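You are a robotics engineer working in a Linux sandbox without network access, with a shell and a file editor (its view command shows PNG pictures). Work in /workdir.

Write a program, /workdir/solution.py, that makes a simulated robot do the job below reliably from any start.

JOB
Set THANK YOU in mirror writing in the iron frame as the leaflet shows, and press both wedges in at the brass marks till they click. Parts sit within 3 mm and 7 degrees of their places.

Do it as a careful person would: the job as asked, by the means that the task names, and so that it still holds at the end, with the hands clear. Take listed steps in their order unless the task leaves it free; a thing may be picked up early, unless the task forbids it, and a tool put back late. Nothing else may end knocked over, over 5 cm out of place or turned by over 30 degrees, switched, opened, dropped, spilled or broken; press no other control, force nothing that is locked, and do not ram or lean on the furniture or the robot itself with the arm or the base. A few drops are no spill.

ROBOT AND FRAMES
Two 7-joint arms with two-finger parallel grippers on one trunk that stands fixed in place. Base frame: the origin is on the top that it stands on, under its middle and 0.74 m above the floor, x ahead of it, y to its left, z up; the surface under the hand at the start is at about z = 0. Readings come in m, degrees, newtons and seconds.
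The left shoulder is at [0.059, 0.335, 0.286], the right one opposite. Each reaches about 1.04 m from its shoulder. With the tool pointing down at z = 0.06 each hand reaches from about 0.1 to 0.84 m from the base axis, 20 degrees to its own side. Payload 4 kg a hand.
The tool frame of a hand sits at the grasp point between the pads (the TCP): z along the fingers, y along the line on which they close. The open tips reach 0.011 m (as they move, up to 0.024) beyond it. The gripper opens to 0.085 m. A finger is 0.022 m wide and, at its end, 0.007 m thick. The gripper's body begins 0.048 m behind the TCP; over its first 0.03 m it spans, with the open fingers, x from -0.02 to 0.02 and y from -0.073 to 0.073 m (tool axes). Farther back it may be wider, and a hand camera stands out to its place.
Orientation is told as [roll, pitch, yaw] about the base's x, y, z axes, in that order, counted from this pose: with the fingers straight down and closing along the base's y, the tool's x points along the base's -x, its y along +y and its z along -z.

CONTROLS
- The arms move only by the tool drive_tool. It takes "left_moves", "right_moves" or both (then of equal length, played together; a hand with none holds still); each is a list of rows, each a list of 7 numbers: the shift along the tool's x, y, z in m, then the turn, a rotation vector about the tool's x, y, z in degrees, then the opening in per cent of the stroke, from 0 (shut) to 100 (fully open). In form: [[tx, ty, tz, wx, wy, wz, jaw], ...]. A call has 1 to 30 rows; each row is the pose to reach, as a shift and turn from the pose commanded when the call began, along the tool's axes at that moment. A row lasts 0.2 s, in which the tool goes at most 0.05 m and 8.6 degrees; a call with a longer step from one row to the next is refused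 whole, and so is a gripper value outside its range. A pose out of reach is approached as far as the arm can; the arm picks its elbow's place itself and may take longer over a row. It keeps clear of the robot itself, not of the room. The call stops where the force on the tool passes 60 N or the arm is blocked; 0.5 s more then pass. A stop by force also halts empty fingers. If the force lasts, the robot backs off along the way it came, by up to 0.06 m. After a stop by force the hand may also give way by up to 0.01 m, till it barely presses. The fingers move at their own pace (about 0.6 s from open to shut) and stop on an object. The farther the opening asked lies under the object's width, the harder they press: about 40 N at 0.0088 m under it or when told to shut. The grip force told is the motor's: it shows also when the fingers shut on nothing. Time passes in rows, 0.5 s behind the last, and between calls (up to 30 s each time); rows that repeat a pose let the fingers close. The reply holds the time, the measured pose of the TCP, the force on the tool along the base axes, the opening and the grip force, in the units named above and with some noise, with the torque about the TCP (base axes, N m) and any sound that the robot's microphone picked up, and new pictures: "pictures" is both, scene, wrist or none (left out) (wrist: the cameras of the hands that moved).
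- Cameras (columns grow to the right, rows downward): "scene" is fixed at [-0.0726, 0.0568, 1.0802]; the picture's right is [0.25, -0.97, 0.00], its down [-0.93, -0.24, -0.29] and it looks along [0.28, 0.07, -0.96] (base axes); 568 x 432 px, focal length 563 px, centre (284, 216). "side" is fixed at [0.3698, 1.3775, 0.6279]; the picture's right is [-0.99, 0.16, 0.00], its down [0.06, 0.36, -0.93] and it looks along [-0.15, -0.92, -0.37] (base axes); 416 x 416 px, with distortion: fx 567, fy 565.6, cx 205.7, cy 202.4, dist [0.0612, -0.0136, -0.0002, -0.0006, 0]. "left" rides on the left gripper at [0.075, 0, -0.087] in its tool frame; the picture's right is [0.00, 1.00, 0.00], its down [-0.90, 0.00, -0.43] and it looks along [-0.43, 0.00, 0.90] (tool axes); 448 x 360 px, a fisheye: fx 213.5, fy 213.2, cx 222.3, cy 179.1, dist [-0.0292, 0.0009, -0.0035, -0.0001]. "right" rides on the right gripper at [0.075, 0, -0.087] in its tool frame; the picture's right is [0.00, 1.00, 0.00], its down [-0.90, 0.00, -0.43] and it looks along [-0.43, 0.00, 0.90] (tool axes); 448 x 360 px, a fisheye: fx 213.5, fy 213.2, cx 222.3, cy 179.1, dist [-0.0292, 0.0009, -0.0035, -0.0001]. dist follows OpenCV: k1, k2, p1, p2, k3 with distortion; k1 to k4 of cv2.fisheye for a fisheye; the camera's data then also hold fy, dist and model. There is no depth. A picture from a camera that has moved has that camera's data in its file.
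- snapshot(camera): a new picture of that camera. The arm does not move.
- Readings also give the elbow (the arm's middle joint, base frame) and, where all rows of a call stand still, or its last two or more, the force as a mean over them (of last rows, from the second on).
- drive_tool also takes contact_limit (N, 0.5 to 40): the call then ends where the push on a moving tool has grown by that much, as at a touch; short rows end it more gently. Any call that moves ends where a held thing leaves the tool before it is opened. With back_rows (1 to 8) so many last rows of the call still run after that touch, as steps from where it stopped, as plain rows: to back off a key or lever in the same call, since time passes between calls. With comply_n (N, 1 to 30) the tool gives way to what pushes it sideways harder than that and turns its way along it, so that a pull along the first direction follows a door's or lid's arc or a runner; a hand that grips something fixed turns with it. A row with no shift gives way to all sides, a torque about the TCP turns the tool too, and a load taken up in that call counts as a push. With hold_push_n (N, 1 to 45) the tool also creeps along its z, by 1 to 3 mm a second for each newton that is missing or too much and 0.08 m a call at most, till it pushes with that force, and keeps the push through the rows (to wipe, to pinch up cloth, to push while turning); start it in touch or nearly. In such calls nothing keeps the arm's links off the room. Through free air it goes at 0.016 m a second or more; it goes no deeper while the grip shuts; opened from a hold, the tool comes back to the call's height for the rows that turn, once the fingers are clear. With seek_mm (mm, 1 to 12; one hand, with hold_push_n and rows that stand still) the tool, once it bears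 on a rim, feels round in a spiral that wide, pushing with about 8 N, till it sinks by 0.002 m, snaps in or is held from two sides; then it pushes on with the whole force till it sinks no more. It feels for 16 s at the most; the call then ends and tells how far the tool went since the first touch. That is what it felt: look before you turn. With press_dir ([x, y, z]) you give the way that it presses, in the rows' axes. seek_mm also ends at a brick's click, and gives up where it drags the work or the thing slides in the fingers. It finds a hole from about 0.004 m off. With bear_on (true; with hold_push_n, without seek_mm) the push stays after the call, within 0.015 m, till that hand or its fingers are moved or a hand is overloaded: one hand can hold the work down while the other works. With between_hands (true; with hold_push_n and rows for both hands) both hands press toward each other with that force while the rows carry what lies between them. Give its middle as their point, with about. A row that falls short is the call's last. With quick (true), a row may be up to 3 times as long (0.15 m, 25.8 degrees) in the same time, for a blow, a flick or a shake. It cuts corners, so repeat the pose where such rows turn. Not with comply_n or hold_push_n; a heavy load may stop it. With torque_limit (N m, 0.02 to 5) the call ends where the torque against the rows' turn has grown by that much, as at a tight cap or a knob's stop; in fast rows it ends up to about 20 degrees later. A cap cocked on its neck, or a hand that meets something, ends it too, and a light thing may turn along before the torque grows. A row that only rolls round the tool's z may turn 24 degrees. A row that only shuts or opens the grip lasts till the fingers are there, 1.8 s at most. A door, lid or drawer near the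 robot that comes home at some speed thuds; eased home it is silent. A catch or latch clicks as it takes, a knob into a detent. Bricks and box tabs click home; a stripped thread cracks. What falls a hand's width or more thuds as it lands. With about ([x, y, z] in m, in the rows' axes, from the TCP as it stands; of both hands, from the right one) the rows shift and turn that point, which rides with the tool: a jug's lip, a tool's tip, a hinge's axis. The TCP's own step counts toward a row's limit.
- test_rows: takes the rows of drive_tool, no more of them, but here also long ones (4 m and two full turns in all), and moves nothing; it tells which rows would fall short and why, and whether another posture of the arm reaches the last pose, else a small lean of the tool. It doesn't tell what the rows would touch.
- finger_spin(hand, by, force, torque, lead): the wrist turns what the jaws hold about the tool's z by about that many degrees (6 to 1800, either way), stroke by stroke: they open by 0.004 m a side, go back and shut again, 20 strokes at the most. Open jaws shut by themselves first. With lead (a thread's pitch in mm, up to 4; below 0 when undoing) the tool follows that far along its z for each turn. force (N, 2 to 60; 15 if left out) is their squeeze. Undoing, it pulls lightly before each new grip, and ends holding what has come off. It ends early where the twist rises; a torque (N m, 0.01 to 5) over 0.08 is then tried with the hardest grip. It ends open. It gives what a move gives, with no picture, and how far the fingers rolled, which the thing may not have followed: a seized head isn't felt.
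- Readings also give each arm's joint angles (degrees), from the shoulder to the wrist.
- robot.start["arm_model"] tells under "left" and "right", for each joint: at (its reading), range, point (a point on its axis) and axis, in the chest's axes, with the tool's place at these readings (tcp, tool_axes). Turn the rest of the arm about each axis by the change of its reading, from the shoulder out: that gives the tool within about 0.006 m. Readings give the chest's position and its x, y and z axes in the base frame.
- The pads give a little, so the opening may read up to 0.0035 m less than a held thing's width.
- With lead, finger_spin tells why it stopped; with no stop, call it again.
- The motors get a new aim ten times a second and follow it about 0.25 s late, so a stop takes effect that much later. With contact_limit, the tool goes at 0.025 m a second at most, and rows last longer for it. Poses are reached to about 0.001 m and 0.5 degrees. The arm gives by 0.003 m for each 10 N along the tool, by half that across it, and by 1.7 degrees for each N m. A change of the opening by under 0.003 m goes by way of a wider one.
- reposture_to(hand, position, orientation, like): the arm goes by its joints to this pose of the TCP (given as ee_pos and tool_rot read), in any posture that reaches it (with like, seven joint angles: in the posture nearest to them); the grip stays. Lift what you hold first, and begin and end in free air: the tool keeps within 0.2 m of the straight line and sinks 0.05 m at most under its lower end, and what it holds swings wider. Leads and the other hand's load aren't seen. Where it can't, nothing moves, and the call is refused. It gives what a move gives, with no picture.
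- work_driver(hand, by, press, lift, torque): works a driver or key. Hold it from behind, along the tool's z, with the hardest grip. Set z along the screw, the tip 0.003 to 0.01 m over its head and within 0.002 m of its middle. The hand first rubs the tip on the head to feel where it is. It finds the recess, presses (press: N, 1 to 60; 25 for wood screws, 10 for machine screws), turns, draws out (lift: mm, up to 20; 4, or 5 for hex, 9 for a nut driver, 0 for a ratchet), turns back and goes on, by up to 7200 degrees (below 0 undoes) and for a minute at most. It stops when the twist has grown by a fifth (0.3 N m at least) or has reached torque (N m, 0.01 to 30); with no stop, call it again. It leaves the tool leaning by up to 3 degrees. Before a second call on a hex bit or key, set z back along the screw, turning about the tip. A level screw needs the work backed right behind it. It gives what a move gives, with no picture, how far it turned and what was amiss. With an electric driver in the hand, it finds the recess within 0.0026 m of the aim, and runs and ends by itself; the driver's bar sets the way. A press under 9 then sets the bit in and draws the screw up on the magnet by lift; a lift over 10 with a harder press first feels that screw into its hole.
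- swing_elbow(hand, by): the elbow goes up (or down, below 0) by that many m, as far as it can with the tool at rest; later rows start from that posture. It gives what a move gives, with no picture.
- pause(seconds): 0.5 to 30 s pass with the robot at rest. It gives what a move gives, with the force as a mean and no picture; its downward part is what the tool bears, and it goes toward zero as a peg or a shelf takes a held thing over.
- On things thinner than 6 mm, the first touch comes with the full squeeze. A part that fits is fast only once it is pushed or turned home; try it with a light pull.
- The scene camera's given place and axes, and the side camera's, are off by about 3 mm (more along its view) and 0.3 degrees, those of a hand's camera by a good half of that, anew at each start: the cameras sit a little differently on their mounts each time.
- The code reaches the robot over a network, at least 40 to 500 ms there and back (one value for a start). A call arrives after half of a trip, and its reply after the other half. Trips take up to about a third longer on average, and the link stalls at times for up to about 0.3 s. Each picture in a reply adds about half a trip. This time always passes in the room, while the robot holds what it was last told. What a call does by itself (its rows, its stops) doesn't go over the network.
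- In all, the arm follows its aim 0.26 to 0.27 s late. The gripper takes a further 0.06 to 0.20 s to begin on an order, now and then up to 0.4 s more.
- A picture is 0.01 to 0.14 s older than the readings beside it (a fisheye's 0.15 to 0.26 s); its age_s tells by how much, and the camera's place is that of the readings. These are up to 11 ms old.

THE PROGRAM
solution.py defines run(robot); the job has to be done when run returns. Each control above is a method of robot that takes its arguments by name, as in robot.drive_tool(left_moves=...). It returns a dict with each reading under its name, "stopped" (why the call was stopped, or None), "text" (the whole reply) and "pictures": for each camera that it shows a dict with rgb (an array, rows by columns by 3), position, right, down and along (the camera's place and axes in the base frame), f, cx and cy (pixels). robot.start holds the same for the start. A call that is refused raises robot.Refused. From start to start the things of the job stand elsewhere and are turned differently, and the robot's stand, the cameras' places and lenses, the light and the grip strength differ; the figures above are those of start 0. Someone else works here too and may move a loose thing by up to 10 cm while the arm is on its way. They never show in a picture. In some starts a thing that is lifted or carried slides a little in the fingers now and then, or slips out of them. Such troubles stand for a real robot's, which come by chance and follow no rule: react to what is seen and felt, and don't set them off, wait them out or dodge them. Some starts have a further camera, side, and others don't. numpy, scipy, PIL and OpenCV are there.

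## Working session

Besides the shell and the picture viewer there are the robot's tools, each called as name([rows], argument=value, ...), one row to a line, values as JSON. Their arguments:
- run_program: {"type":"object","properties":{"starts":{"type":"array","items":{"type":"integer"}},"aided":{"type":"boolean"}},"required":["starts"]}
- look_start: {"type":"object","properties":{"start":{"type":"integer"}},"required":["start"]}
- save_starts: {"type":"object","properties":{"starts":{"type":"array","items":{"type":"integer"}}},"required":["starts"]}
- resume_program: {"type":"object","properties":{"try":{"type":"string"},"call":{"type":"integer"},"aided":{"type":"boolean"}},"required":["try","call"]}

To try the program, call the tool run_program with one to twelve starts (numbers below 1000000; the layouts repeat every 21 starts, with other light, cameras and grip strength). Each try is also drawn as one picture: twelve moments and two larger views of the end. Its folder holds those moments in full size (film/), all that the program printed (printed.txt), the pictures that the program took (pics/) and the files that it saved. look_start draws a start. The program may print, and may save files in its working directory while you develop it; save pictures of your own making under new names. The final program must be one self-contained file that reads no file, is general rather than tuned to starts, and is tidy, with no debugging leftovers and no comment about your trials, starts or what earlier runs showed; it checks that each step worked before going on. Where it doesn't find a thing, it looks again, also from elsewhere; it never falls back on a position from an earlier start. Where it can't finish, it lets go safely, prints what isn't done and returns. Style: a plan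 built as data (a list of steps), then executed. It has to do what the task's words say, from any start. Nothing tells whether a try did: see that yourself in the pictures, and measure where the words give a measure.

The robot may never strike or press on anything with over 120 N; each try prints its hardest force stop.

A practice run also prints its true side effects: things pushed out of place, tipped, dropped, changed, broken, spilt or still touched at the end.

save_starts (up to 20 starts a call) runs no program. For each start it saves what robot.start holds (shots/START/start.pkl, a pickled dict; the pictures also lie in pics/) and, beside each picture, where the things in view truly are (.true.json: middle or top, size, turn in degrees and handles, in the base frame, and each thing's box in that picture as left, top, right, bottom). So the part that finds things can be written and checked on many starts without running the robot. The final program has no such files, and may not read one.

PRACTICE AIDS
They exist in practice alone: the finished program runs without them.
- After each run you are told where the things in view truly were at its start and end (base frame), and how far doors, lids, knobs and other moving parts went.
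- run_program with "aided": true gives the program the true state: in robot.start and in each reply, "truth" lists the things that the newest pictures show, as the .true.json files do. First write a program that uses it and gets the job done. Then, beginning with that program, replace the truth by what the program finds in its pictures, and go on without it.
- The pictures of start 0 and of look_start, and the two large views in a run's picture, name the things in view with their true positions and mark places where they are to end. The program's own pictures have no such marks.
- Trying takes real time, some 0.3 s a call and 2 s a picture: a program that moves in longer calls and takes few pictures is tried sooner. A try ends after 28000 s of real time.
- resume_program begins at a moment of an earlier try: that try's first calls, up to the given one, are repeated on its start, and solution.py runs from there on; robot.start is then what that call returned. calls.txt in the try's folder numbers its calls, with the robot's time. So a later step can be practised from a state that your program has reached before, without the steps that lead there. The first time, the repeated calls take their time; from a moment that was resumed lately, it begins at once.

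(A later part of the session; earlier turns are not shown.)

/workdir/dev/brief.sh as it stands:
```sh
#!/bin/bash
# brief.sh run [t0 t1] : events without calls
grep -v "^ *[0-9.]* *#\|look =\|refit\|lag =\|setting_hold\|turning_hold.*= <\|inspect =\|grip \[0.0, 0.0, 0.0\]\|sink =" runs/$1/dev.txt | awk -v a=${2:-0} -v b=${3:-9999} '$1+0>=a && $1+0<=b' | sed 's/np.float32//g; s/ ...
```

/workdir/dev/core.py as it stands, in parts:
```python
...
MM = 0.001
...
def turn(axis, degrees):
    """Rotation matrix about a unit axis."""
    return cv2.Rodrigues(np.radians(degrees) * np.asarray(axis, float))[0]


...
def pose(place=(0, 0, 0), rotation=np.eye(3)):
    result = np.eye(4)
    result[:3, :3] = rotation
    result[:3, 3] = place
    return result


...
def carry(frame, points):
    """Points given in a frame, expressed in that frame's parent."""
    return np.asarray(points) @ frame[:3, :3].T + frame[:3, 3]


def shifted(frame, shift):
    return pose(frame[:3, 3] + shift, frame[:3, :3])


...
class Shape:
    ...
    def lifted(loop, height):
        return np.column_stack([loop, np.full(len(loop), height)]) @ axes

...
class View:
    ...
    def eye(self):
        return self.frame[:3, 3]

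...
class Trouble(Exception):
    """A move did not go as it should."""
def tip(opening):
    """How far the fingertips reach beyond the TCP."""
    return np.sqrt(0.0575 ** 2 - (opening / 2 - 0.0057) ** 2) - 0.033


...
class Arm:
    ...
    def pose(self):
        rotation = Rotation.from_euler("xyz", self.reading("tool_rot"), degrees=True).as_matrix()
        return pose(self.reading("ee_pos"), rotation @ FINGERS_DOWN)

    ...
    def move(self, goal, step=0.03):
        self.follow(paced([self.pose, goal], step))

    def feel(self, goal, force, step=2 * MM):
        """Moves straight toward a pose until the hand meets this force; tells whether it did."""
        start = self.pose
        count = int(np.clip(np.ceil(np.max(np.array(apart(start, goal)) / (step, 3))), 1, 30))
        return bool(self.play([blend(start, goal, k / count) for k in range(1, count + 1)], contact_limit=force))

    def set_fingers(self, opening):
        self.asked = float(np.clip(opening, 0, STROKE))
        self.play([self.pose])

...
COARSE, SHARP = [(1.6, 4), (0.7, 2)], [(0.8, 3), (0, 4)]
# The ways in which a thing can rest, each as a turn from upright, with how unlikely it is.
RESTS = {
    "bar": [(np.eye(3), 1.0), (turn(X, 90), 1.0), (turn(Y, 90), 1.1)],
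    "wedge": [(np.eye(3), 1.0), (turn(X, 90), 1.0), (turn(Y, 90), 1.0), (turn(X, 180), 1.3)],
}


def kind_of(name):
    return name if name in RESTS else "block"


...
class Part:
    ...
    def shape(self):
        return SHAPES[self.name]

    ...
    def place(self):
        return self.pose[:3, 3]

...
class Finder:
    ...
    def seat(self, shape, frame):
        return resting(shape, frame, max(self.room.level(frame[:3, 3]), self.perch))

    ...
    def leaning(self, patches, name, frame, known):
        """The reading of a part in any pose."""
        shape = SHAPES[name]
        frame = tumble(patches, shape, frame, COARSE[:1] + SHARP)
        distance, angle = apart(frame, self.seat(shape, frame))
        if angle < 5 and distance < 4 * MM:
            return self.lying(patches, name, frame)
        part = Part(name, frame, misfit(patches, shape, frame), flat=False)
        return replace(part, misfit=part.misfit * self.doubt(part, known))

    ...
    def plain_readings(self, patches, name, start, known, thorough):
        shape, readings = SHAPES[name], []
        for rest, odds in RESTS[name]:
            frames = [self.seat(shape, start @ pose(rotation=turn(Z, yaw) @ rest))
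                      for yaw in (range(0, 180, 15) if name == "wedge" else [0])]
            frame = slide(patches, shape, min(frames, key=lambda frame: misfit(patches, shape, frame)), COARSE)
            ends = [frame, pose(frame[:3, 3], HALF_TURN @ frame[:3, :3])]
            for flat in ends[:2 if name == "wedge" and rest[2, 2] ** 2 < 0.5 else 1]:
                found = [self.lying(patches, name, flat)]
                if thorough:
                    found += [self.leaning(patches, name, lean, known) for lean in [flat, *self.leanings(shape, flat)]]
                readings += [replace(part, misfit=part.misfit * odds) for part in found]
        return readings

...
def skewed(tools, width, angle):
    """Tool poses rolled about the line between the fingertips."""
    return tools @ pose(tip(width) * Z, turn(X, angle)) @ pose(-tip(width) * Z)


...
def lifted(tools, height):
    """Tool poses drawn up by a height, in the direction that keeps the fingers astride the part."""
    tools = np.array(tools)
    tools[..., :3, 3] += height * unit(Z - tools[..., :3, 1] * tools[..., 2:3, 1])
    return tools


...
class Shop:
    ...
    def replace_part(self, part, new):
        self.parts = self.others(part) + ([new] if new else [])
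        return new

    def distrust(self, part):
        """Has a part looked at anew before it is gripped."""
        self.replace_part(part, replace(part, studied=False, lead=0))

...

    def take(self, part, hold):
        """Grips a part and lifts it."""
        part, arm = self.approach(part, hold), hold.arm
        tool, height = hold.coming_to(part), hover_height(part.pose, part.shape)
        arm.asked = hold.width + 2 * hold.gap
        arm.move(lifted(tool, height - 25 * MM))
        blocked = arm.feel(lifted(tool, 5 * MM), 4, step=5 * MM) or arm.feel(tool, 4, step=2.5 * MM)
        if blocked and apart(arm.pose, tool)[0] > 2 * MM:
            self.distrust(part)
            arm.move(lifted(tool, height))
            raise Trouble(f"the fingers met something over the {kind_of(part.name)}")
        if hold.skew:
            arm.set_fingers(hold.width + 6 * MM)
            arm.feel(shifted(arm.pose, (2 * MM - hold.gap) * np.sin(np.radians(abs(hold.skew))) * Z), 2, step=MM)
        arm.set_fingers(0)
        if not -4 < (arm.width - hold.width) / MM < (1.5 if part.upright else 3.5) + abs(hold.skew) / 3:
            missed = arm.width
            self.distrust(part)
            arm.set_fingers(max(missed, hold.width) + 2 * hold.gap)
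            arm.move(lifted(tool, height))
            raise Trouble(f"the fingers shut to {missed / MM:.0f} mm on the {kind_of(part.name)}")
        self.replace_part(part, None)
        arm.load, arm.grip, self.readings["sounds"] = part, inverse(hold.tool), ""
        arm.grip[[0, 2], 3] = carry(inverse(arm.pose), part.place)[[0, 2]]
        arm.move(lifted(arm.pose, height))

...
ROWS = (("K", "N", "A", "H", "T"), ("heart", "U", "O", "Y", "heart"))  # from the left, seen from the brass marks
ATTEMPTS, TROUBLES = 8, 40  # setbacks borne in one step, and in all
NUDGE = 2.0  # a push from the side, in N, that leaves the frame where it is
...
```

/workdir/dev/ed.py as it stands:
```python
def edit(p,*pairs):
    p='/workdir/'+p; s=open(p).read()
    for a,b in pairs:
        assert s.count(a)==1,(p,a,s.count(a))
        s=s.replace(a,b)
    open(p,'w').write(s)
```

```bash
cd /workdir && cat src/g_grips.py src/e_arms.py
```

```text
# ---------------------------------------------------------------- choosing grips

PAD = np.array([11, 37]) * MM  # half the width of a finger's pad, and its length
REACHES = np.r_[-5:1:2, 1:13, 14:40:2] * MM  # how far the fingertips may go down along a part
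REST_TURNS = [np.eye(3), turn(X, 90), turn(X, -90), turn(Y, 90), turn(Y, -90), turn(X, 180)]


@dataclass
class Hold:
    """A way to take a part and where to put it."""
    arm: Arm
    tool: np.ndarray  # the tool's pose in the part's axes
    width: float
    gap: float  # between each open finger and the part
    goal: np.ndarray = None
    skew: float = 0.0  # where room is short, the hand comes rolled by this angle and the part settles between the pads

    def coming_to(self, part):
        return skewed(part.pose @ self.tool, self.width, self.skew)


def grip_pose(width, closing, approach, point):
    """The tool's pose when its fingertips end at this point."""
    return pose(point - tip(width) * approach, np.column_stack([np.cross(closing, approach), closing, approach]))


def skewed(tools, width, angle):
    """Tool poses rolled about the line between the fingertips."""
    return tools @ pose(tip(width) * Z, turn(X, angle)) @ pose(-tip(width) * Z)


def all_grips(part):
    """For each axis that the fingers can close along: width, tool poses in the part's axes, and how firm each is."""
    half, down = part.shape.half, -part.pose[2, :3]
    for axis in np.flatnonzero((half < 20 * MM) & (np.abs(down) < 0.66)):
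        closing, first, second = np.roll(np.eye(3), -axis, axis=0)
        across = np.linspace(-0.97, 0.97, 31)
        face = (across[:, None, None] * first + across[:, None] * second).reshape(-1, 3) * half
        cell = 4 * np.prod(np.delete(half, axis)) / len(face)
        if kind_of(part.name) == "block" and axis != 2:
            face = face[face[:, 2] < half[2] - RELIEF]
        tools, firmness = [], []
        for approach in (turn(closing, angle) @ first for angle in range(0, 360, 15)):
            if approach @ down < 0.45:
                continue
            side, depth = np.cross(closing, approach), (np.abs(approach) * (half < 20 * MM)) @ half
            anchors = np.outer(np.arange(-2, 3), 21 * MM * X if part.name == "bar" else 4 * MM * side)
            for reach, anchor in itertools.product(REACHES[REACHES < 2 * depth + 2 * MM], anchors):
                point = anchor + (reach - depth) * approach
                behind = (point - face) @ approach
                held = face[(behind > 0) & (behind < PAD[1]) & (np.abs((face - point) @ side) < PAD[0])]
                if len(held) * cell > 35 * MM ** 2:
                    firm = 1 + 0.5 * min(np.log(len(held) * cell / (220 * MM ** 2)), 0) - 15 * np.linalg.norm(held.mean(0))
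                    tools += [grip_pose(2 * half[axis], way * closing, approach, point) for way in (1, -1)]
                    firmness += [firm - 0.25 * (axis == 2)] * 2
        yield 2 * half[axis], np.array(tools), np.array(firmness)


def lifted(tools, height):
    """Tool poses drawn up by a height, in the direction that keeps the fingers astride the part."""
    tools = np.array(tools)
    tools[..., :3, 3] += height * unit(Z - tools[..., :3, 1] * tools[..., 2:3, 1])
    return tools


def hover_height(part_pose, shape):
    return max(55 * MM, np.abs(part_pose[2, :3]) @ shape.half + 35 * MM)


def leeway(hand, tools, width, gap, height, room, things, wanted=()):
    """How much space the hand has to come down to each tool pose, shut on the wanted thing alone and rise;
    below 0 where it cannot."""
    space = np.where(reachable(hand, tools) & reachable(hand, lifted(tools, height)), FAR, -1.0)
    shut, wide, rises = finger_boxes(width), hand_boxes(width + 2 * gap), np.linspace(0, height, 4)
    ground = room.ground()
    for rise, boxes, fixed in ((0, shut + wide, ground), (0, finger_boxes(max(width - 4 * MM, 0)), things),
                               *((rise, wide, [*things, *wanted]) for rise in rises),
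                               *((rise, shut, room.upright()) for rise in rises)):
        left = space > 0
        if left.any():
            least = clearance(lifted(tools[left], rise), boxes, fixed)
            space[left] = np.minimum(space[left], np.where(least < 0.9 * MM, -1, least + 3 * MM) if fixed is ground else least)
    return space


def flips_left(name, rotation):
    """How many quarter turns part a resting pose from upright."""
    if name == "bar":
        return (1, 2, 0)[np.abs(rotation[2]).argmax()]
    return round(1 - rotation[2, 2])


def slant(tools):
    """A cost for tool poses whose fingers do not point down."""
    return 0.5 * (1 + tools[:, 2, 2]) ** 2


def standing(shape, rest):
    """The pose of a shape that rests so at the origin."""
    return pose(np.abs(rest[2]) @ shape.half * Z, rest)


def workable(shape, rest, tools, width):
    """Which of these tool poses, in a part's axes, can come to it and leave it where it rests so on an empty table."""
    frame, table = standing(shape, rest), slab(np.eye(4), (-900, 900), (-900, 900), (-200, 0))
    tools = frame @ tools
    good = (np.abs(tools[:, 2, 1]) < 0.1) & (tools[:, 2, 2] < -0.45)
    for rise in (0, 25 * MM):
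        good[good] = clearance(lifted(tools[good], rise), hand_boxes(width + 12 * MM), [table, (frame, shape.half)]) > 1.5 * MM
    return good


def best_by_turn(tools, scores, good):
    """Among the good tool poses, the index of the best one for each way that the hand is turned."""
    order = np.flatnonzero(good)[np.argsort(-scores[good])]
    return order[np.unique(tools[order, :3, :3].round(2).reshape(-1, 9) + 0.0, axis=0, return_index=True)[1]]


def setting_grips(name, depth):
    """The two tool poses, in its own axes, in which an upright part is held to be set."""
    half = SHAPES[name].half
    offset, lean = {"block": (3.5 * MM, 0), "bar": (40 * MM, 6), "wedge": (0, 0)}[kind_of(name)]
    return np.array([grip_pose(2 * half[1], way * Y, turn(Y, lean) @ -Z, (offset, 0, half[2] - depth)) for way in (1, -1)])


def next_grips(name, rest):
    """What may come next for a part that rests so: each a width and tool poses that all have to be free."""
    part, choices = Part(name, standing(SHAPES[name], rest)), []
    better = [other for other in REST_TURNS if flips_left(name, other) < flips_left(name, rest)]
    if not better:
        return [(2 * part.shape.half[1], pose(rotation=rest.T) @ setting_grips(name, 10 * MM))]
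    for (width, tools, firmness), end in itertools.product(all_grips(part), better):
        good = workable(part.shape, rest, tools, width) & workable(part.shape, end, tools, width)
        scores = firmness - slant(part.pose @ tools) - slant(pose(rotation=end) @ tools)
        choices += [(scores[k], width, tools[[k]]) for k in best_by_turn(tools, scores, good)]
    return [choice[1:] for choice in sorted(choices, key=lambda choice: -choice[0])[:6]]


# ---------------------------------------------------------------- the arms

SHOULDERS = {"left": np.array([0.06, 0.33, 0.2857]), "right": np.array([0.06, -0.33, 0.2857])}
SIDES = {"left": 1, "right": -1}
UPPER_ARM, FOREARM, WRIST = 0.4208, 0.3143, 0.3093
ELBOW, WANDER = 0.09, 0.9 * MM  # the elbow's radius, and the most that it strays for each degree that the joints turn
STROKE, EMPTY = 85 * MM, 4 * MM  # the widest opening, and one in which there can be no part


class Trouble(Exception):
    """A move did not go as it should."""


def tip(opening):
    """How far the fingertips reach beyond the TCP."""
    return np.sqrt(0.0575 ** 2 - (opening / 2 - 0.0057) ** 2) - 0.033


def finger_boxes(opening):
    inside, end, boxes = opening / 2 / MM, tip(opening) / MM, []
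    for side in (np.eye(4), pose(rotation=turn(Z, 180))):
        back = side @ pose(np.array([0, inside + 10.5, end - 6]) * MM, turn(X, 25))
        link = side @ pose(np.array([0, inside + 25.5, end - 51]) * MM, turn(X, 39.5 - 1.08 * inside))
        boxes += [slab(side, (-11, 11), (inside, inside + 6), (end - 40, end)),
                  slab(back, (-11.5, 11.5), (-9, 0), (-46, 0)), slab(link, (-20, 20), (-25, 9), (-57, 8))]
    return boxes


def hand_boxes(opening):
    """Fingers, body, camera and wrist in the tool's axes, the bulky ones with a margin."""
    return finger_boxes(opening) + [slab(np.eye(4), *extent) for extent in (
        ((-24, 24), (-46, 46), (-95, -47)), ((-61, 45), (-44, 44), (-135, -73)), ((40, 106), (-30, 30), (-135, -73)),
        ((-46, 86), (-50, 50), (-190, -135)), ((-52, 52), (-60, 60), (-360, -190)))]


def joints_for(hand, poses):
    """Swing, lift, elbow and the three wrist angles that give these poses with the elbow at its highest."""
    poses = np.reshape(poses, (-1, 4, 4))
    x, y, z = (poses[:, :3, 3] - WRIST * poses[:, :3, 2] - SHOULDERS[hand]).T
    elbow = np.arccos(np.clip((x * x + y * y + z * z - UPPER_ARM ** 2 - FOREARM ** 2) / (2 * UPPER_ARM * FOREARM), -1, 1))
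    swing = np.arctan2(y, x)
    lift = np.arctan2(np.hypot(x, y), z) - np.arctan2(FOREARM * np.sin(elbow), UPPER_ARM + FOREARM * np.cos(elbow))
    rest = Rotation.from_euler("ZY", np.column_stack([swing, lift + elbow])).inv().as_matrix() @ poses[:, :3, :3]
    return np.degrees(np.column_stack([swing, lift, elbow, np.arctan2(rest[:, 1, 2], rest[:, 0, 2]),
                                       np.arccos(np.clip(rest[:, 2, 2], -1, 1)), np.arctan2(-rest[:, 2, 1], rest[:, 2, 0])]))


def poses_for(hand, joints):
    upper = Rotation.from_euler("ZY", joints[:, :2], degrees=True)
    lower = upper * Rotation.from_euler("Y", joints[:, 2:3], degrees=True)
    tool = lower * Rotation.from_euler("ZYZ", joints[:, 3:] + (0, 0, 180), degrees=True)
    places = SHOULDERS[hand] + UPPER_ARM * upper.apply(Z) + FOREARM * lower.apply(Z) + WRIST * tool.apply(Z)
    return np.array([pose(*both) for both in zip(places, tool.as_matrix())])


def reachable(hand, poses):
    joints = joints_for(hand, poses) * (SIDES[hand], 1, 1, 1, 1, 1)
    return ((joints > (-84, 3, 15, -110, 12, -162)) & (joints < (140, 100, 141, 110, 112, 162))).all(1)


def strain(hand, poses):
    """By how many degrees the joints are out of their easy range in each pose."""
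    easy = (15 * SIDES[hand], 30, 95, 0, 60, 0)
    return np.maximum(np.abs(joints_for(hand, poses) - easy) - (80, 35, 35, 60, 38, 140), 0).sum(1)


def paced(path, step=0.04, angle=7.5):
    """Poses picked from a fine path, one for each row, easing in and out."""
    lengths = np.cumsum([0] + [np.max(np.array(apart(a, b)) / (step, angle)) for a, b in zip(path, path[1:])])
    count = int(np.ceil(lengths[-1] + 1)) + (lengths[-1] > 0.7)
    speeds = np.minimum(1, 0.5 * np.minimum(np.arange(count) + 1, np.arange(count, 0, -1)))
    spots = np.interp(np.cumsum(speeds) / speeds.sum() * lengths[-1], lengths, np.arange(len(path)))
    starts = np.minimum(spots.astype(int), len(path) - 2)
    return [blend(path[k], path[k + 1], spot - k) for k, spot in zip(starts, spots)]


class Arm:
    """One arm with its gripper and camera. Both arms share one dict of the newest readings."""

    def __init__(self, robot, readings, hand):
        self.robot, self.readings, self.hand = robot, readings, hand
        self.asked = min(self.width, STROKE)
        self.lens = carry(inverse(self.pose), readings["pictures"][hand]["position"])
        self.mount = np.eye(4)
        self.load, self.grip = None, None
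        self.twist = 15.0  # of the upper arm, as little as it could last be made

    def note(self, reply):
        """Takes in a reply's readings; what was heard adds up until a part is taken."""
        self.readings.update(reply, sounds=f"{self.readings.get('sounds', '')} {reply.get('heard', '')}".strip())

    def reading(self, name):
        return np.array(self.readings[f"{self.hand}_{name}"], float)

    @property
    def pose(self):
        rotation = Rotation.from_euler("xyz", self.reading("tool_rot"), degrees=True).as_matrix()
        return pose(self.reading("ee_pos"), rotation @ FINGERS_DOWN)

    @property
    def width(self):
        return float(self.reading("width"))

    @property
    def reversed(self):
        """Whether the shoulder is bent over backwards, in which posture it cannot swing straight ahead."""
        return self.reading("joint angles")[1] < 0

    def boxes(self):
        """The hand and what it holds, in the tool's axes."""
        return hand_boxes(self.width) + [(self.grip, self.load.shape.half)] if self.load else hand_boxes(self.asked)

    def outline(self):
        """The whole arm as boxes in the room."""
        tool = self.pose
        boxes = [(tool @ frame, half) for frame, half in self.boxes()]
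        joints = [SHOULDERS[self.hand], self.reading("elbow"), carry(tool, -WRIST * Z)]
        for a, b in zip(joints, joints[1:]):
            along = unit(b - a)
            side = unit(np.cross(Z + 0.01 * X, along))
            boxes.append((pose((a + b) / 2, np.column_stack([side, np.cross(along, side), along])),
                          np.array([0.07, 0.055, np.linalg.norm(b - a) / 2 + 0.05])))
        return boxes

    def play(self, poses, **options):
        """Drives through poses, one to a row; returns why the arm stopped early, if it did."""
        start = self.pose
        for first in range(0, len(poses), 30):
            batch = poses[first:first + 30]
            steps = [inverse(start) @ goal for goal in batch]
            rows = [np.concatenate([step[:3, 3], turn_vector(step[:3, :3]), [100 * self.asked / STROKE]]).tolist()
                    for step in steps]
            self.note(self.robot.drive_tool(**{f"{self.hand}_moves": rows}, **options))
            if self.load and self.width < EMPTY:
                raise Trouble(f"the {kind_of(self.load.name)} has slipped out of the fingers")
            if self.readings["stopped"]:
                break
            start = batch[-1]
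        return self.readings["stopped"]

    def follow(self, poses):
        stopped = self.play(poses)
        distance, angle = apart(self.pose, poses[-1])
        if stopped or distance > 0.012 or angle > 4:
            raise Trouble(f"the {self.hand} hand did not get to its goal ({stopped or 'it fell short'})")

    def move(self, goal, step=0.03):
        self.follow(paced([self.pose, goal], step))

    def feel(self, goal, force, step=2 * MM):
        """Moves straight toward a pose until the hand meets this force; tells whether it did."""
        start = self.pose
        count = int(np.clip(np.ceil(np.max(np.array(apart(start, goal)) / (step, 3))), 1, 30))
        return bool(self.play([blend(start, goal, k / count) for k in range(1, count + 1)], contact_limit=force))

    def set_fingers(self, opening):
        self.asked = float(np.clip(opening, 0, STROKE))
        self.play([self.pose])

    def crossings(self, start, goal):
        """Two ways between poses: with the joints turning evenly, and the same with the TCP on a straight line."""
        first, last = joints_for(self.hand, [start, goal])
        if abs(first[5]) > 150:
            spin = self.reading("joint angles")[6] * SIDES[self.hand]
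            first[5] = spin + wrap(first[5] - spin)
        even = poses_for(self.hand, np.linspace(first, last, int(np.abs(last - first).max() / 2) + 4))
        straight = even.copy()
        straight[:, :3, 3] = np.linspace(start[:3, 3], goal[:3, 3], len(even))
        smooth_enough = np.abs(np.diff(joints_for(self.hand, straight), axis=0)).max() < 6
        return [straight, even] if smooth_enough and reachable(self.hand, straight[1:]).all() else [even]

    def route(self, start, goal, obstacles):
        """The legs of a way between poses (up, across and down) that keeps clear of the obstacles, or None."""
        boxes, choices = self.boxes(), []
        ends = np.minimum(clearance([start, goal], boxes, obstacles) - 2 * MM, 5 * MM)
        for height in min(start[2, 3], goal[2, 3]) + np.array([0, 0.03, 0.06, 0.1, 0.15, 0.22, 0.3]):
            up, over = (shifted(end, Z * max(height - end[2, 3], 0)) for end in (start, goal))
            rising, sinking = ([blend(a, b, k / 8) for k in range(9)] for a, b in ((start, up), (over, goal)))
            if (reachable(self.hand, [up, over]) < reachable(self.hand, [start, goal])).any() or any(
                    clearance(leg, boxes, obstacles).min() < least for leg, least in zip((rising, sinking), ends)):
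                break
            for across in self.crossings(up, over):
                room = clearance(across, boxes, obstacles).min()
                legs = [rising] * int(height > start[2, 3]) + [across] + [sinking] * int(height > goal[2, 3])
                if room > 15 * MM:
                    return legs
                if room > max(ends.min(), -MM):
                    choices.append((room - height / 50, legs))
        return max(choices, key=lambda choice: choice[0], default=(0, None))[1]

    def detour(self, goal, obstacles):
        """The legs of a way to a pose by way of a halt in free air, or None."""
        halts = np.array([pose(SHOULDERS[self.hand] * (1, 1, 0) + turn(Z, swing) @ (radius, 0, height), hand_turn(swing + spin))
                          for swing, radius, height, spin in itertools.product(
                              range(-75, 76, 25), (0.26, 0.38, 0.5), (0.13, 0.25, 0.38), (70, 125, 180, 235, 290))])
        halts = halts[reachable(self.hand, halts) & (clearance(halts, self.boxes(), obstacles) > 20 * MM)]
        ends = joints_for(self.hand, [self.pose, goal])
        lengths = np.linalg.norm(joints_for(self.hand, halts)[:, None] - ends, axis=-1).sum(1)
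        for halt in halts[np.argsort(lengths)][:40]:
            first = self.route(self.pose, halt, obstacles)
            second = first and self.route(halt, goal, obstacles)
            if second:
                return first + second
        return None

    def trimmed(self, obstacle):
        """An obstacle with its margin cut back, if the hand already stands within it."""
        (frame, half), gap = obstacle, clearance(self.pose, self.boxes(), [obstacle])[0]
        return (frame, half + gap - 2 * MM) if gap < 0 else obstacle

    def safe_rows(self, rows, room):
        """How many rows can be played before the elbow, which wanders sideways as the joints turn, might reach a wall."""
        joints = np.unwrap(joints_for(self.hand, [self.pose, *rows]), period=360, axis=0)
        elbows = UPPER_ARM * Rotation.from_euler("ZY", joints[:, :2], degrees=True).apply(Z)
        wander = WANDER * np.abs(np.diff(joints, axis=0)).sum(1).cumsum()
        return int(np.cumprod(room.to_walls(self.reading("elbow") + elbows[1:] - elbows[0]) > ELBOW + wander).sum())

    def travel(self, goal, obstacles, room):
        """Goes to a pose by a clear way, and raises the elbow anew as often as it needs it."""
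        obstacles = [self.trimmed(obstacle) for obstacle in obstacles]
        legs = reachable(self.hand, goal)[0] and (self.route(self.pose, goal, obstacles) or self.detour(goal, obstacles))
        if not legs:
            raise Trouble(f"there is no clear way for the {self.hand} hand")
        rows = [row for leg in legs for row in paced(leg)]
        while rows:
            if abs(self.reading("joint angles")[2]) > self.twist + 10 * (self.safe_rows(rows, room) == len(rows)):
                self.note(self.robot.swing_elbow(hand=self.hand, by=0.3))
                self.twist = np.clip(abs(self.reading("joint angles")[2]), 15, 35)
            count = max(self.safe_rows(rows, room), 3)
            self.follow(rows[:count])
            rows = rows[count:]

    def unwind(self):
        """Brings a reversed shoulder round; the upper arm has to stand nearly upright for it."""
        swing, lift, elbow, roll, pitch, spin = joints_for(self.hand, self.pose)[0].tolist()
        side = SIDES[self.hand]
        self.note(self.robot.reposture_to(hand=self.hand, position=self.reading("ee_pos").tolist(),
                                          orientation=self.reading("tool_rot").tolist(),
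                                          like=[-side * swing, lift, 0, elbow, side * roll, pitch, side * spin]))

    def rest(self, seconds=0.5):
        self.note(self.robot.pause(seconds=seconds))

    def look(self):
        self.rest()
        picture = self.robot.snapshot(camera=self.hand)["pictures"][self.hand]
        tool = self.pose
        hidden = [box_corners(tool @ frame, half) for frame, half in finger_boxes(self.width)]
        hidden.append(box_corners(*slab(tool, (-20, 20), (-75, 75), (-100, -58))))
        return View({**picture, "position": carry(tool, self.lens)}, self.mount, hidden)
```

```bash
cd /workdir && bash dev/brief.sh 029_start82 0 3000 210 | tail -75
```

```text
1157.0 > inspect <bar [-297.0, 44.4, 6.0] yaw-90.1 t90 m0.05 l0.00>
1167.8   read bar thorough [96, 97] <bar [-297.2, 44.3, 5.1] yaw-90.1 t85 lean m0.07 l0.73>
1167.8 > take <bar [-297.2, 44.3, 5.1] yaw-90.1 t85 lean m0.07 l0.73> <left w14 g4 a[-0.0, -1.0, 0.0] p[0.0, 28.0, 0.0] ->[-210.0, 70.0, 15.0]>
1192.3 !! bar at 0, -26 mm: the fingers shut to 0 mm on the bar
1192.3 > recover
1195.4 > carry_out bar at 0, -26 mm
1195.4 > inspect <bar [-297.4, 44.2, 5.1] yaw-90.0 t85 lean m0.04 l0.00>
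1205.7   read bar thorough [99, 100] <bar [-297.1, 45.0, 6.0] yaw-89.7 t90 m0.10 l0.06>
1212.8   read bar thorough [99, 100, 101] <bar [-297.5, 45.0, 6.0] yaw-90.0 t90 m0.09 l0.03>
1221.9   read bar thorough [99, 100, 101, 102] <bar [-297.5, 45.0, 6.0] yaw-90.1 t90 m0.10 l0.05>
1230.9   read bar thorough [99, 100, 101, 102, 103] <bar [-296.8, 44.8, 4.9] yaw-90.1 t6 lean m0.11 l0.04>
1230.9 > take <bar [-296.8, 44.8, 4.9] yaw-90.1 t6 lean m0.11 l0.04> <left w12 g6 a[0.0, 0.0, -1.0] p[21.0, 0.0, 29.0] ->[-210.0, 70.0, 16.0]>
1252.2 !! bar at 0, -26 mm: the fingers shut to 0 mm on the bar
1252.2 > recover
1255.2 > carry_out bar at 0, -26 mm
1255.2 > inspect <bar [-296.7, 44.7, 4.9] yaw-89.8 t6 lean m0.09 l0.00>
1267.0   read bar thorough [105, 106] <bar [-296.6, 45.2, 4.8] yaw-90.2 t85 lean m0.08 l0.15>
1274.3   read bar thorough [105, 106, 107] <bar [-296.4, 45.2, 4.7] yaw-90.1 t84 lean m0.09 l0.12>
1282.7   read bar thorough [105, 106, 107, 108] <bar [-296.7, 45.4, 6.0] yaw-90.0 t90 m0.09 l0.10>
1294.5   read bar thorough [105, 106, 107, 108, 109] <bar [-296.4, 45.0, 4.7] yaw-90.3 t84 lean m0.08 l0.12>
1294.5 > take <bar [-296.4, 45.0, 4.7] yaw-90.3 t84 lean m0.08 l0.12> <left w14 g7 a[-0.0, -1.0, 0.0] p[0.0, 28.0, 0.0] ->[-210.0, 70.0, 15.0]>
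1321.9 !! bar at 0, -26 mm: the fingers shut to 0 mm on the bar
1321.9 > recover
1324.9 > carry_out bar at 0, -26 mm
1324.9 > inspect <bar [-296.3, 45.4, 4.7] yaw-90.2 t84 lean m0.06 l0.00>
1338.3   read bar thorough [111, 112] <bar [-295.4, 45.6, 6.0] yaw-90.0 t90 lean m0.10 l0.03>
1346.0   read bar thorough [111, 112, 113] <bar [-295.2, 45.5, 6.0] yaw-90.1 t90 lean m0.11 l0.28>
1357.9   read bar thorough [111, 112, 113, 114] <bar [-295.6, 45.6, 6.0] yaw-89.8 t90 m0.11 l0.20>
1368.8   read bar thorough [111, 112, 113, 114, 115] <bar [-295.6, 45.6, 6.0] yaw-89.8 t90 m0.11 l0.20>
1368.8 > take <bar [-295.6, 45.6, 6.0] yaw-89.8 t90 m0.11 l0.20> <left w14 g6 a[-0.0, -1.0, 0.0] p[-21.0, 28.0, -0.0] ->[-210.0, 70.0, 15.0]>
1391.7 > put_down [-210.0, 70.0, 15.0]
1406.9   let_go = <bar [-209.8, 70.5, 15.0] yaw-60.0 t90 m0.00 l0.00>
1410.1   read bar  [118] <bar [-210.1, 70.6, 15.0] yaw-60.3 t90 m0.06 l0.70>
1410.1 > inspect <bar [-209.8, 70.5, 15.0] yaw-60.0 t90 m0.00 l0.00>
1423.7   read bar thorough [119, 120] <bar [-209.7, 70.1, 15.0] yaw-59.9 t90 m0.08 l0.25>
1430.5   read bar thorough [119, 120, 121] <bar [-209.5, 70.5, 15.0] yaw-60.2 t90 m0.10 l0.23>
1438.5   read bar thorough [119, 120, 121, 122] <bar [-209.5, 70.3, 15.0] yaw-60.2 t90 m0.09 l0.28>
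1446.5   read bar thorough [119, 120, 121, 122, 123] <bar [-209.6, 70.4, 15.0] yaw-60.2 t90 m0.08 l0.27>
1446.5 > take <bar [-209.6, 70.4, 15.0] yaw-60.2 t90 m0.08 l0.27> <left w14 g6 a[0.5, -0.87, 0.0] p[-13.0, 22.0, 0.0] ->[165.0, -65.0, 63.5]>
1466.3 > put_down [165.0, -65.0, 63.5]
1490.9   let_go = <bar [165.1, -63.1, 64.5] yaw63.6 t90 m0.00 l0.00>
1494.3   read bar  [126] <bar [164.9, -62.1, 63.5] yaw79.0 t90 m0.09 l2.27>
1494.3 > inspect <bar [165.1, -63.1, 64.5] yaw63.6 t90 m0.00 l0.00>
1506.3   read bar thorough [127, 128] <bar [164.9, -62.9, 63.5] yaw88.7 t90 m0.08 l26.51>
1506.3 > take <bar [164.9, -62.9, 63.5] yaw88.7 t90 m0.08 l26.51> <left w12 g6 a[0.5, 0.0, -0.87] p[-13.0, 0.0, 22.0] ->[135.0, 10.0, 16.0]>
1526.5 > put_down [135.0, 10.0, 16.0]
1543.2   let_go = <bar [135.3, 9.8, 15.9] yaw135.1 t0 m0.00 l0.00>
1546.6   read bar  [131] <bar [135.6, 8.7, 15.0] yaw135.4 t90 m0.04 l0.80>
1546.6 > inspect <bar [135.3, 9.8, 15.9] yaw135.1 t0 m0.00 l0.00>
1558.0   read bar thorough [132, 133] <bar [135.6, 9.1, 15.0] yaw135.4 t90 m0.07 l0.44>
1558.0 > take <bar [135.6, 9.1, 15.0] yaw135.4 t90 m0.07 l0.44> <left w14 g6 a[0.5, -0.87, 0.0] p[8.0, 22.0, 0.0] ->[135.0, 55.0, 63.5]>
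1575.8 > put_down [135.0, 55.0, 63.5]
1602.9   let_go = <bar [135.9, 54.2, 65.2] yaw159.8 t90 m0.00 l0.00>
1605.9   read bar  [136] <bar [137.0, 53.3, 63.5] yaw160.6 t90 m0.09 l4.04>
1605.9 > inspect <bar [135.9, 54.2, 65.2] yaw159.8 t90 m0.00 l0.00>
1621.1   read bar thorough [137, 138] <bar [134.5, 55.0, 63.5] yaw161.8 t90 m0.10 l11.61>
1621.1 > take <bar [134.5, 55.0, 63.5] yaw161.8 t90 m0.10 l11.61> <left w12 g6 a[0.87, 0.0, 0.5] p[-8.0, 0.0, -16.0] ->[135.0, 70.0, 16.0]>
1631.2 > search [134.5, 55.0, 63.5]
1636.5   discover = [<bar [136.9, 53.7, 63.5] yaw2.0 t90 m0.25 l2.83>]
1636.5 !! bar at 0, -26 mm: the bar has moved
1644.6   locate heart v141 [0.7, -0.2, 0.0] 0.0 [(0.04), (0.04), (0.05)] True frame [0.3, 0.1]
1644.6   locate Y v141 [0.7, -0.2, 0.0] 0.1 [(0.05), (0.29), (0.78)] True frame [0.3, 0.1]
1644.6   locate O v141 [0.6, -0.5, 0.0] 0.7 [(0.13), (0.32), (0.77)] True frame [0.3, 0.1]
1644.6   locate U v141 [0.8, -0.8, 0.0] 2.2 [(0.14), (0.07), (0.78)] True frame [0.3, 0.1]
1644.6   locate heart v141 [0.7, -0.5, 0.0] 2.1 [(0.04), (0.04), (0.04)] True frame [0.3, 0.1]
1644.6   locate T v141 [1.6, 0.7, 0.0] 0.5 [(0.06), (0.06), (0.08)] True frame [0.3, 0.1]
1644.6   locate H v141 [1.3, -0.0, 0.0] 0.1 [(0.09), (0.27), (0.65)] True frame [0.3, 0.1]
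1644.6   locate A v141 [0.9, 0.4, 0.0] 0.7 [(0.09), (0.18), (0.73)] True frame [0.3, 0.1]
1644.6   locate N v141 [0.6, 0.5, 0.0] 1.4 [(0.13), (0.08), None] True frame [0.3, 0.1]
1644.6   locate K v141 [0.5, 0.1, 0.0] 0.4 [(0.07), (0.06), None] True frame [0.3, 0.1]
1644.6   misplaced = []
1644.6 > park left
1655.6 !! not done: bar at 0, -26 mm
1655.6 !! not done: wedge at -28, -37 mm
1655.6 !! not done: wedge at 28, -37 mm
```

```bash
cd /workdir && cat > /tmp/e1.py <<'EOF'
import sys; sys.path.insert(0, 'dev')
from ed import edit
edit('src/f_parts.py',
('''# The ways in which a thing can rest, each as a turn from upright, with how unlikely it is.
RESTS = {
    "bar": [(np.eye(3), 1.0), (turn(X, 90), 1.0), (turn(Y, 90), 1.1)],
    "wedge": [(np.eye(3), 1.0), (turn(X, 90), 1.0), (turn(Y, 90), 1.0), (turn(X, 180), 1.3)],
}
''',
'''YAWS = range(0, 180, 15)
# The ways in which a thing can rest: a turn from upright, how unlikely it is, and the headings to try.
RESTS = {
    "bar": [(np.eye(3), 1.0, [0]), (turn(X, 90), 1.0, [0]), (turn(Y, 90), 1.1, YAWS[:6]), (turn(Y, 90), 1.1, YAWS[6:])],
    "wedge": [(np.eye(3), 1.0, YAWS), (turn(X, 90), 1.0, YAWS), (turn(Y, 90), 1.0, YAWS), (turn(X, 180), 1.3, YAWS)],
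}
'''),
('''        if angle < 5 and distance < 4 * MM:
''', '''        if angle < (10 if name == "bar" else 5) and distance < 4 * MM:
'''),
('''        for rest, odds in RESTS[name]:
            frames = [self.seat(shape, start @ pose(rotation=turn(Z, yaw) @ rest))
                      for yaw in (range(0, 180, 15) if name == "wedge" else [0])]
''', '''        for rest, odds, yaws in RESTS[name]:
            frames = [self.seat(shape, start @ pose(rotation=turn(Z, yaw) @ rest)) for yaw in yaws]
'''))
edit('src/g_grips.py',
('''        return skewed(part.pose @ self.tool, self.width, self.skew)
''', '''        return skewed(part.pose @ self.tool, self.width, self.skew)

    def sinking(self, part):
        """How much deeper the fingers should feel their way before they shut, if the hold is skewed or shallow."""
        top = part.place[2] + np.abs(part.pose[2, :3]) @ part.shape.half
        shallow = top - carry(part.pose @ self.tool, tip(self.width) * Z)[2] < 3.5 * MM
        return (self.gap - 2 * MM) * np.sin(np.radians(abs(self.skew))) + 3 * MM * shallow
'''))
edit('src/h_shop.py',
('''        if hold.skew:
            arm.set_fingers(hold.width + 6 * MM)
            arm.feel(shifted(arm.pose, (2 * MM - hold.gap) * np.sin(np.radians(abs(hold.skew))) * Z), 2, step=MM)
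        arm.set_fingers(0)
        if not -4 < (arm.width - hold.width) / MM < (1.5 if part.upright else 3.5) + abs(hold.skew) / 3:
            missed = arm.width
            self.distrust(part)
            arm.set_fingers(max(missed, hold.width) + 2 * hold.gap)
            arm.move(lifted(tool, height))
            raise Trouble(f"the fingers shut to {missed / MM:.0f} mm on the {kind_of(part.name)}")
''', '''        if hold.sinking(part) and not blocked:
            arm.set_fingers(hold.width + 6 * MM)
            arm.feel(shifted(arm.pose, -hold.sinking(part) * Z), 2, step=MM)
        arm.set_fingers(0)
        if not self.feels_right(part, hold):
            width = arm.width
            arm.set_fingers(max(width, hold.width) + 2 * hold.gap)
            arm.move(lifted(tool, height))
            raise Trouble(f"the fingers shut to {width / MM:.0f} mm on the {kind_of(part.name)}")
'''),
('''    def take(self, part, hold):
''', '''    def feels_right(self, part, hold):
        """Whether the shut fingers have the width that a hold expects; if not, amends what is known of the part."""
        excess = (hold.arm.width - hold.width) / MM
        if part.name == "bar" and part.flat and not hold.skew:
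            other = 2 * (part.shape.half[1:].sum() - hold.width) / MM
            if abs(excess - other) < 0.7:
                rolled = self.finder.seat(part.shape, part.pose @ pose(rotation=turn(X, 90)))
                self.replace_part(part, replace(part, pose=rolled, studied=True))
                return False
        if -4 < excess < (1.5 if part.upright else 3.5) + abs(hold.skew) / 3:
            return True
        self.distrust(part)
        return False

    def take(self, part, hold):
'''))
edit('src/i_job.py', ('ATTEMPTS, TROUBLES = 8, 40', 'ATTEMPTS, TROUBLES = 12, 40'))
EOF
python /tmp/e1.py && grep -n "RESTS" src/*.py dev/*.py | grep -v core.py | grep -v fallback; cat dev/barw.py; cat dev/cfg.json; ls runs/029_start82/*.pkl
```

```text
src/f_parts.py:12:RESTS = {
src/f_parts.py:19:    return name if name in RESTS else "block"
src/f_parts.py:205:        for rest, odds, yaws in RESTS[name]:
import glob,re
for d in sorted(glob.glob('runs/02[1-9]_*')):
    try: lines=open(d+'/dev.txt').read().splitlines()
    except: continue
    cur=None; out=[]
    for l in lines:
        if '> take' in l:
            cur=None
            if '<bar' in l: cur=(re.search(r'\[(.*?)\] yaw\S* t(\d+)',l).groups(),re.search(r' w(\d+) g',l)[1]); seen=False
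        m=re.match(r'\s*([\d.]+)\s+#(\d+) (\w+) ([lr]) n(\d+) c(\S*) (\[.*?\]) w([\d.]+)',l)
        if m and cur:
            if m[6]=='4': seen=True
            elif seen and m[5]=='1' and m[6]=='' and float(m[8])<17:
                z=float(cur[0][0].split(',')[2]); out.append(f"{'END ' if z>40 else ''}{cur[1]}:{m[8]}"); cur=None
    print(d[5:],' '.join(out),end=' | ')
{"troubles": 14, "cap": 2100, "drops": {}, "state": "/workdir/runs/024_start1022/state_5_201.pkl"}runs/029_start82/log.pkl
runs/029_start82/state_0_55.pkl
runs/029_start82/state_10_376.pkl
runs/029_start82/state_10_400.pkl
runs/029_start82/state_11_455.pkl
runs/029_start82/state_11_460.pkl
runs/029_start82/state_11_486.pkl
runs/029_start82/state_11_514.pkl
runs/029_start82/state_11_540.pkl
runs/029_start82/state_11_559.pkl
runs/029_start82/state_11_585.pkl
runs/029_start82/state_11_613.pkl
runs/029_start82/state_1_76.pkl
runs/029_start82/state_1_82.pkl
runs/029_start82/state_2_130.pkl
runs/029_start82/state_3_171.pkl
runs/029_start82/state_4_199.pkl
runs/029_start82/state_5_222.pkl
runs/029_start82/state_6_247.pkl
runs/029_start82/state_7_268.pkl
runs/029_start82/state_8_330.pkl
runs/029_start82/state_9_355.pkl
```

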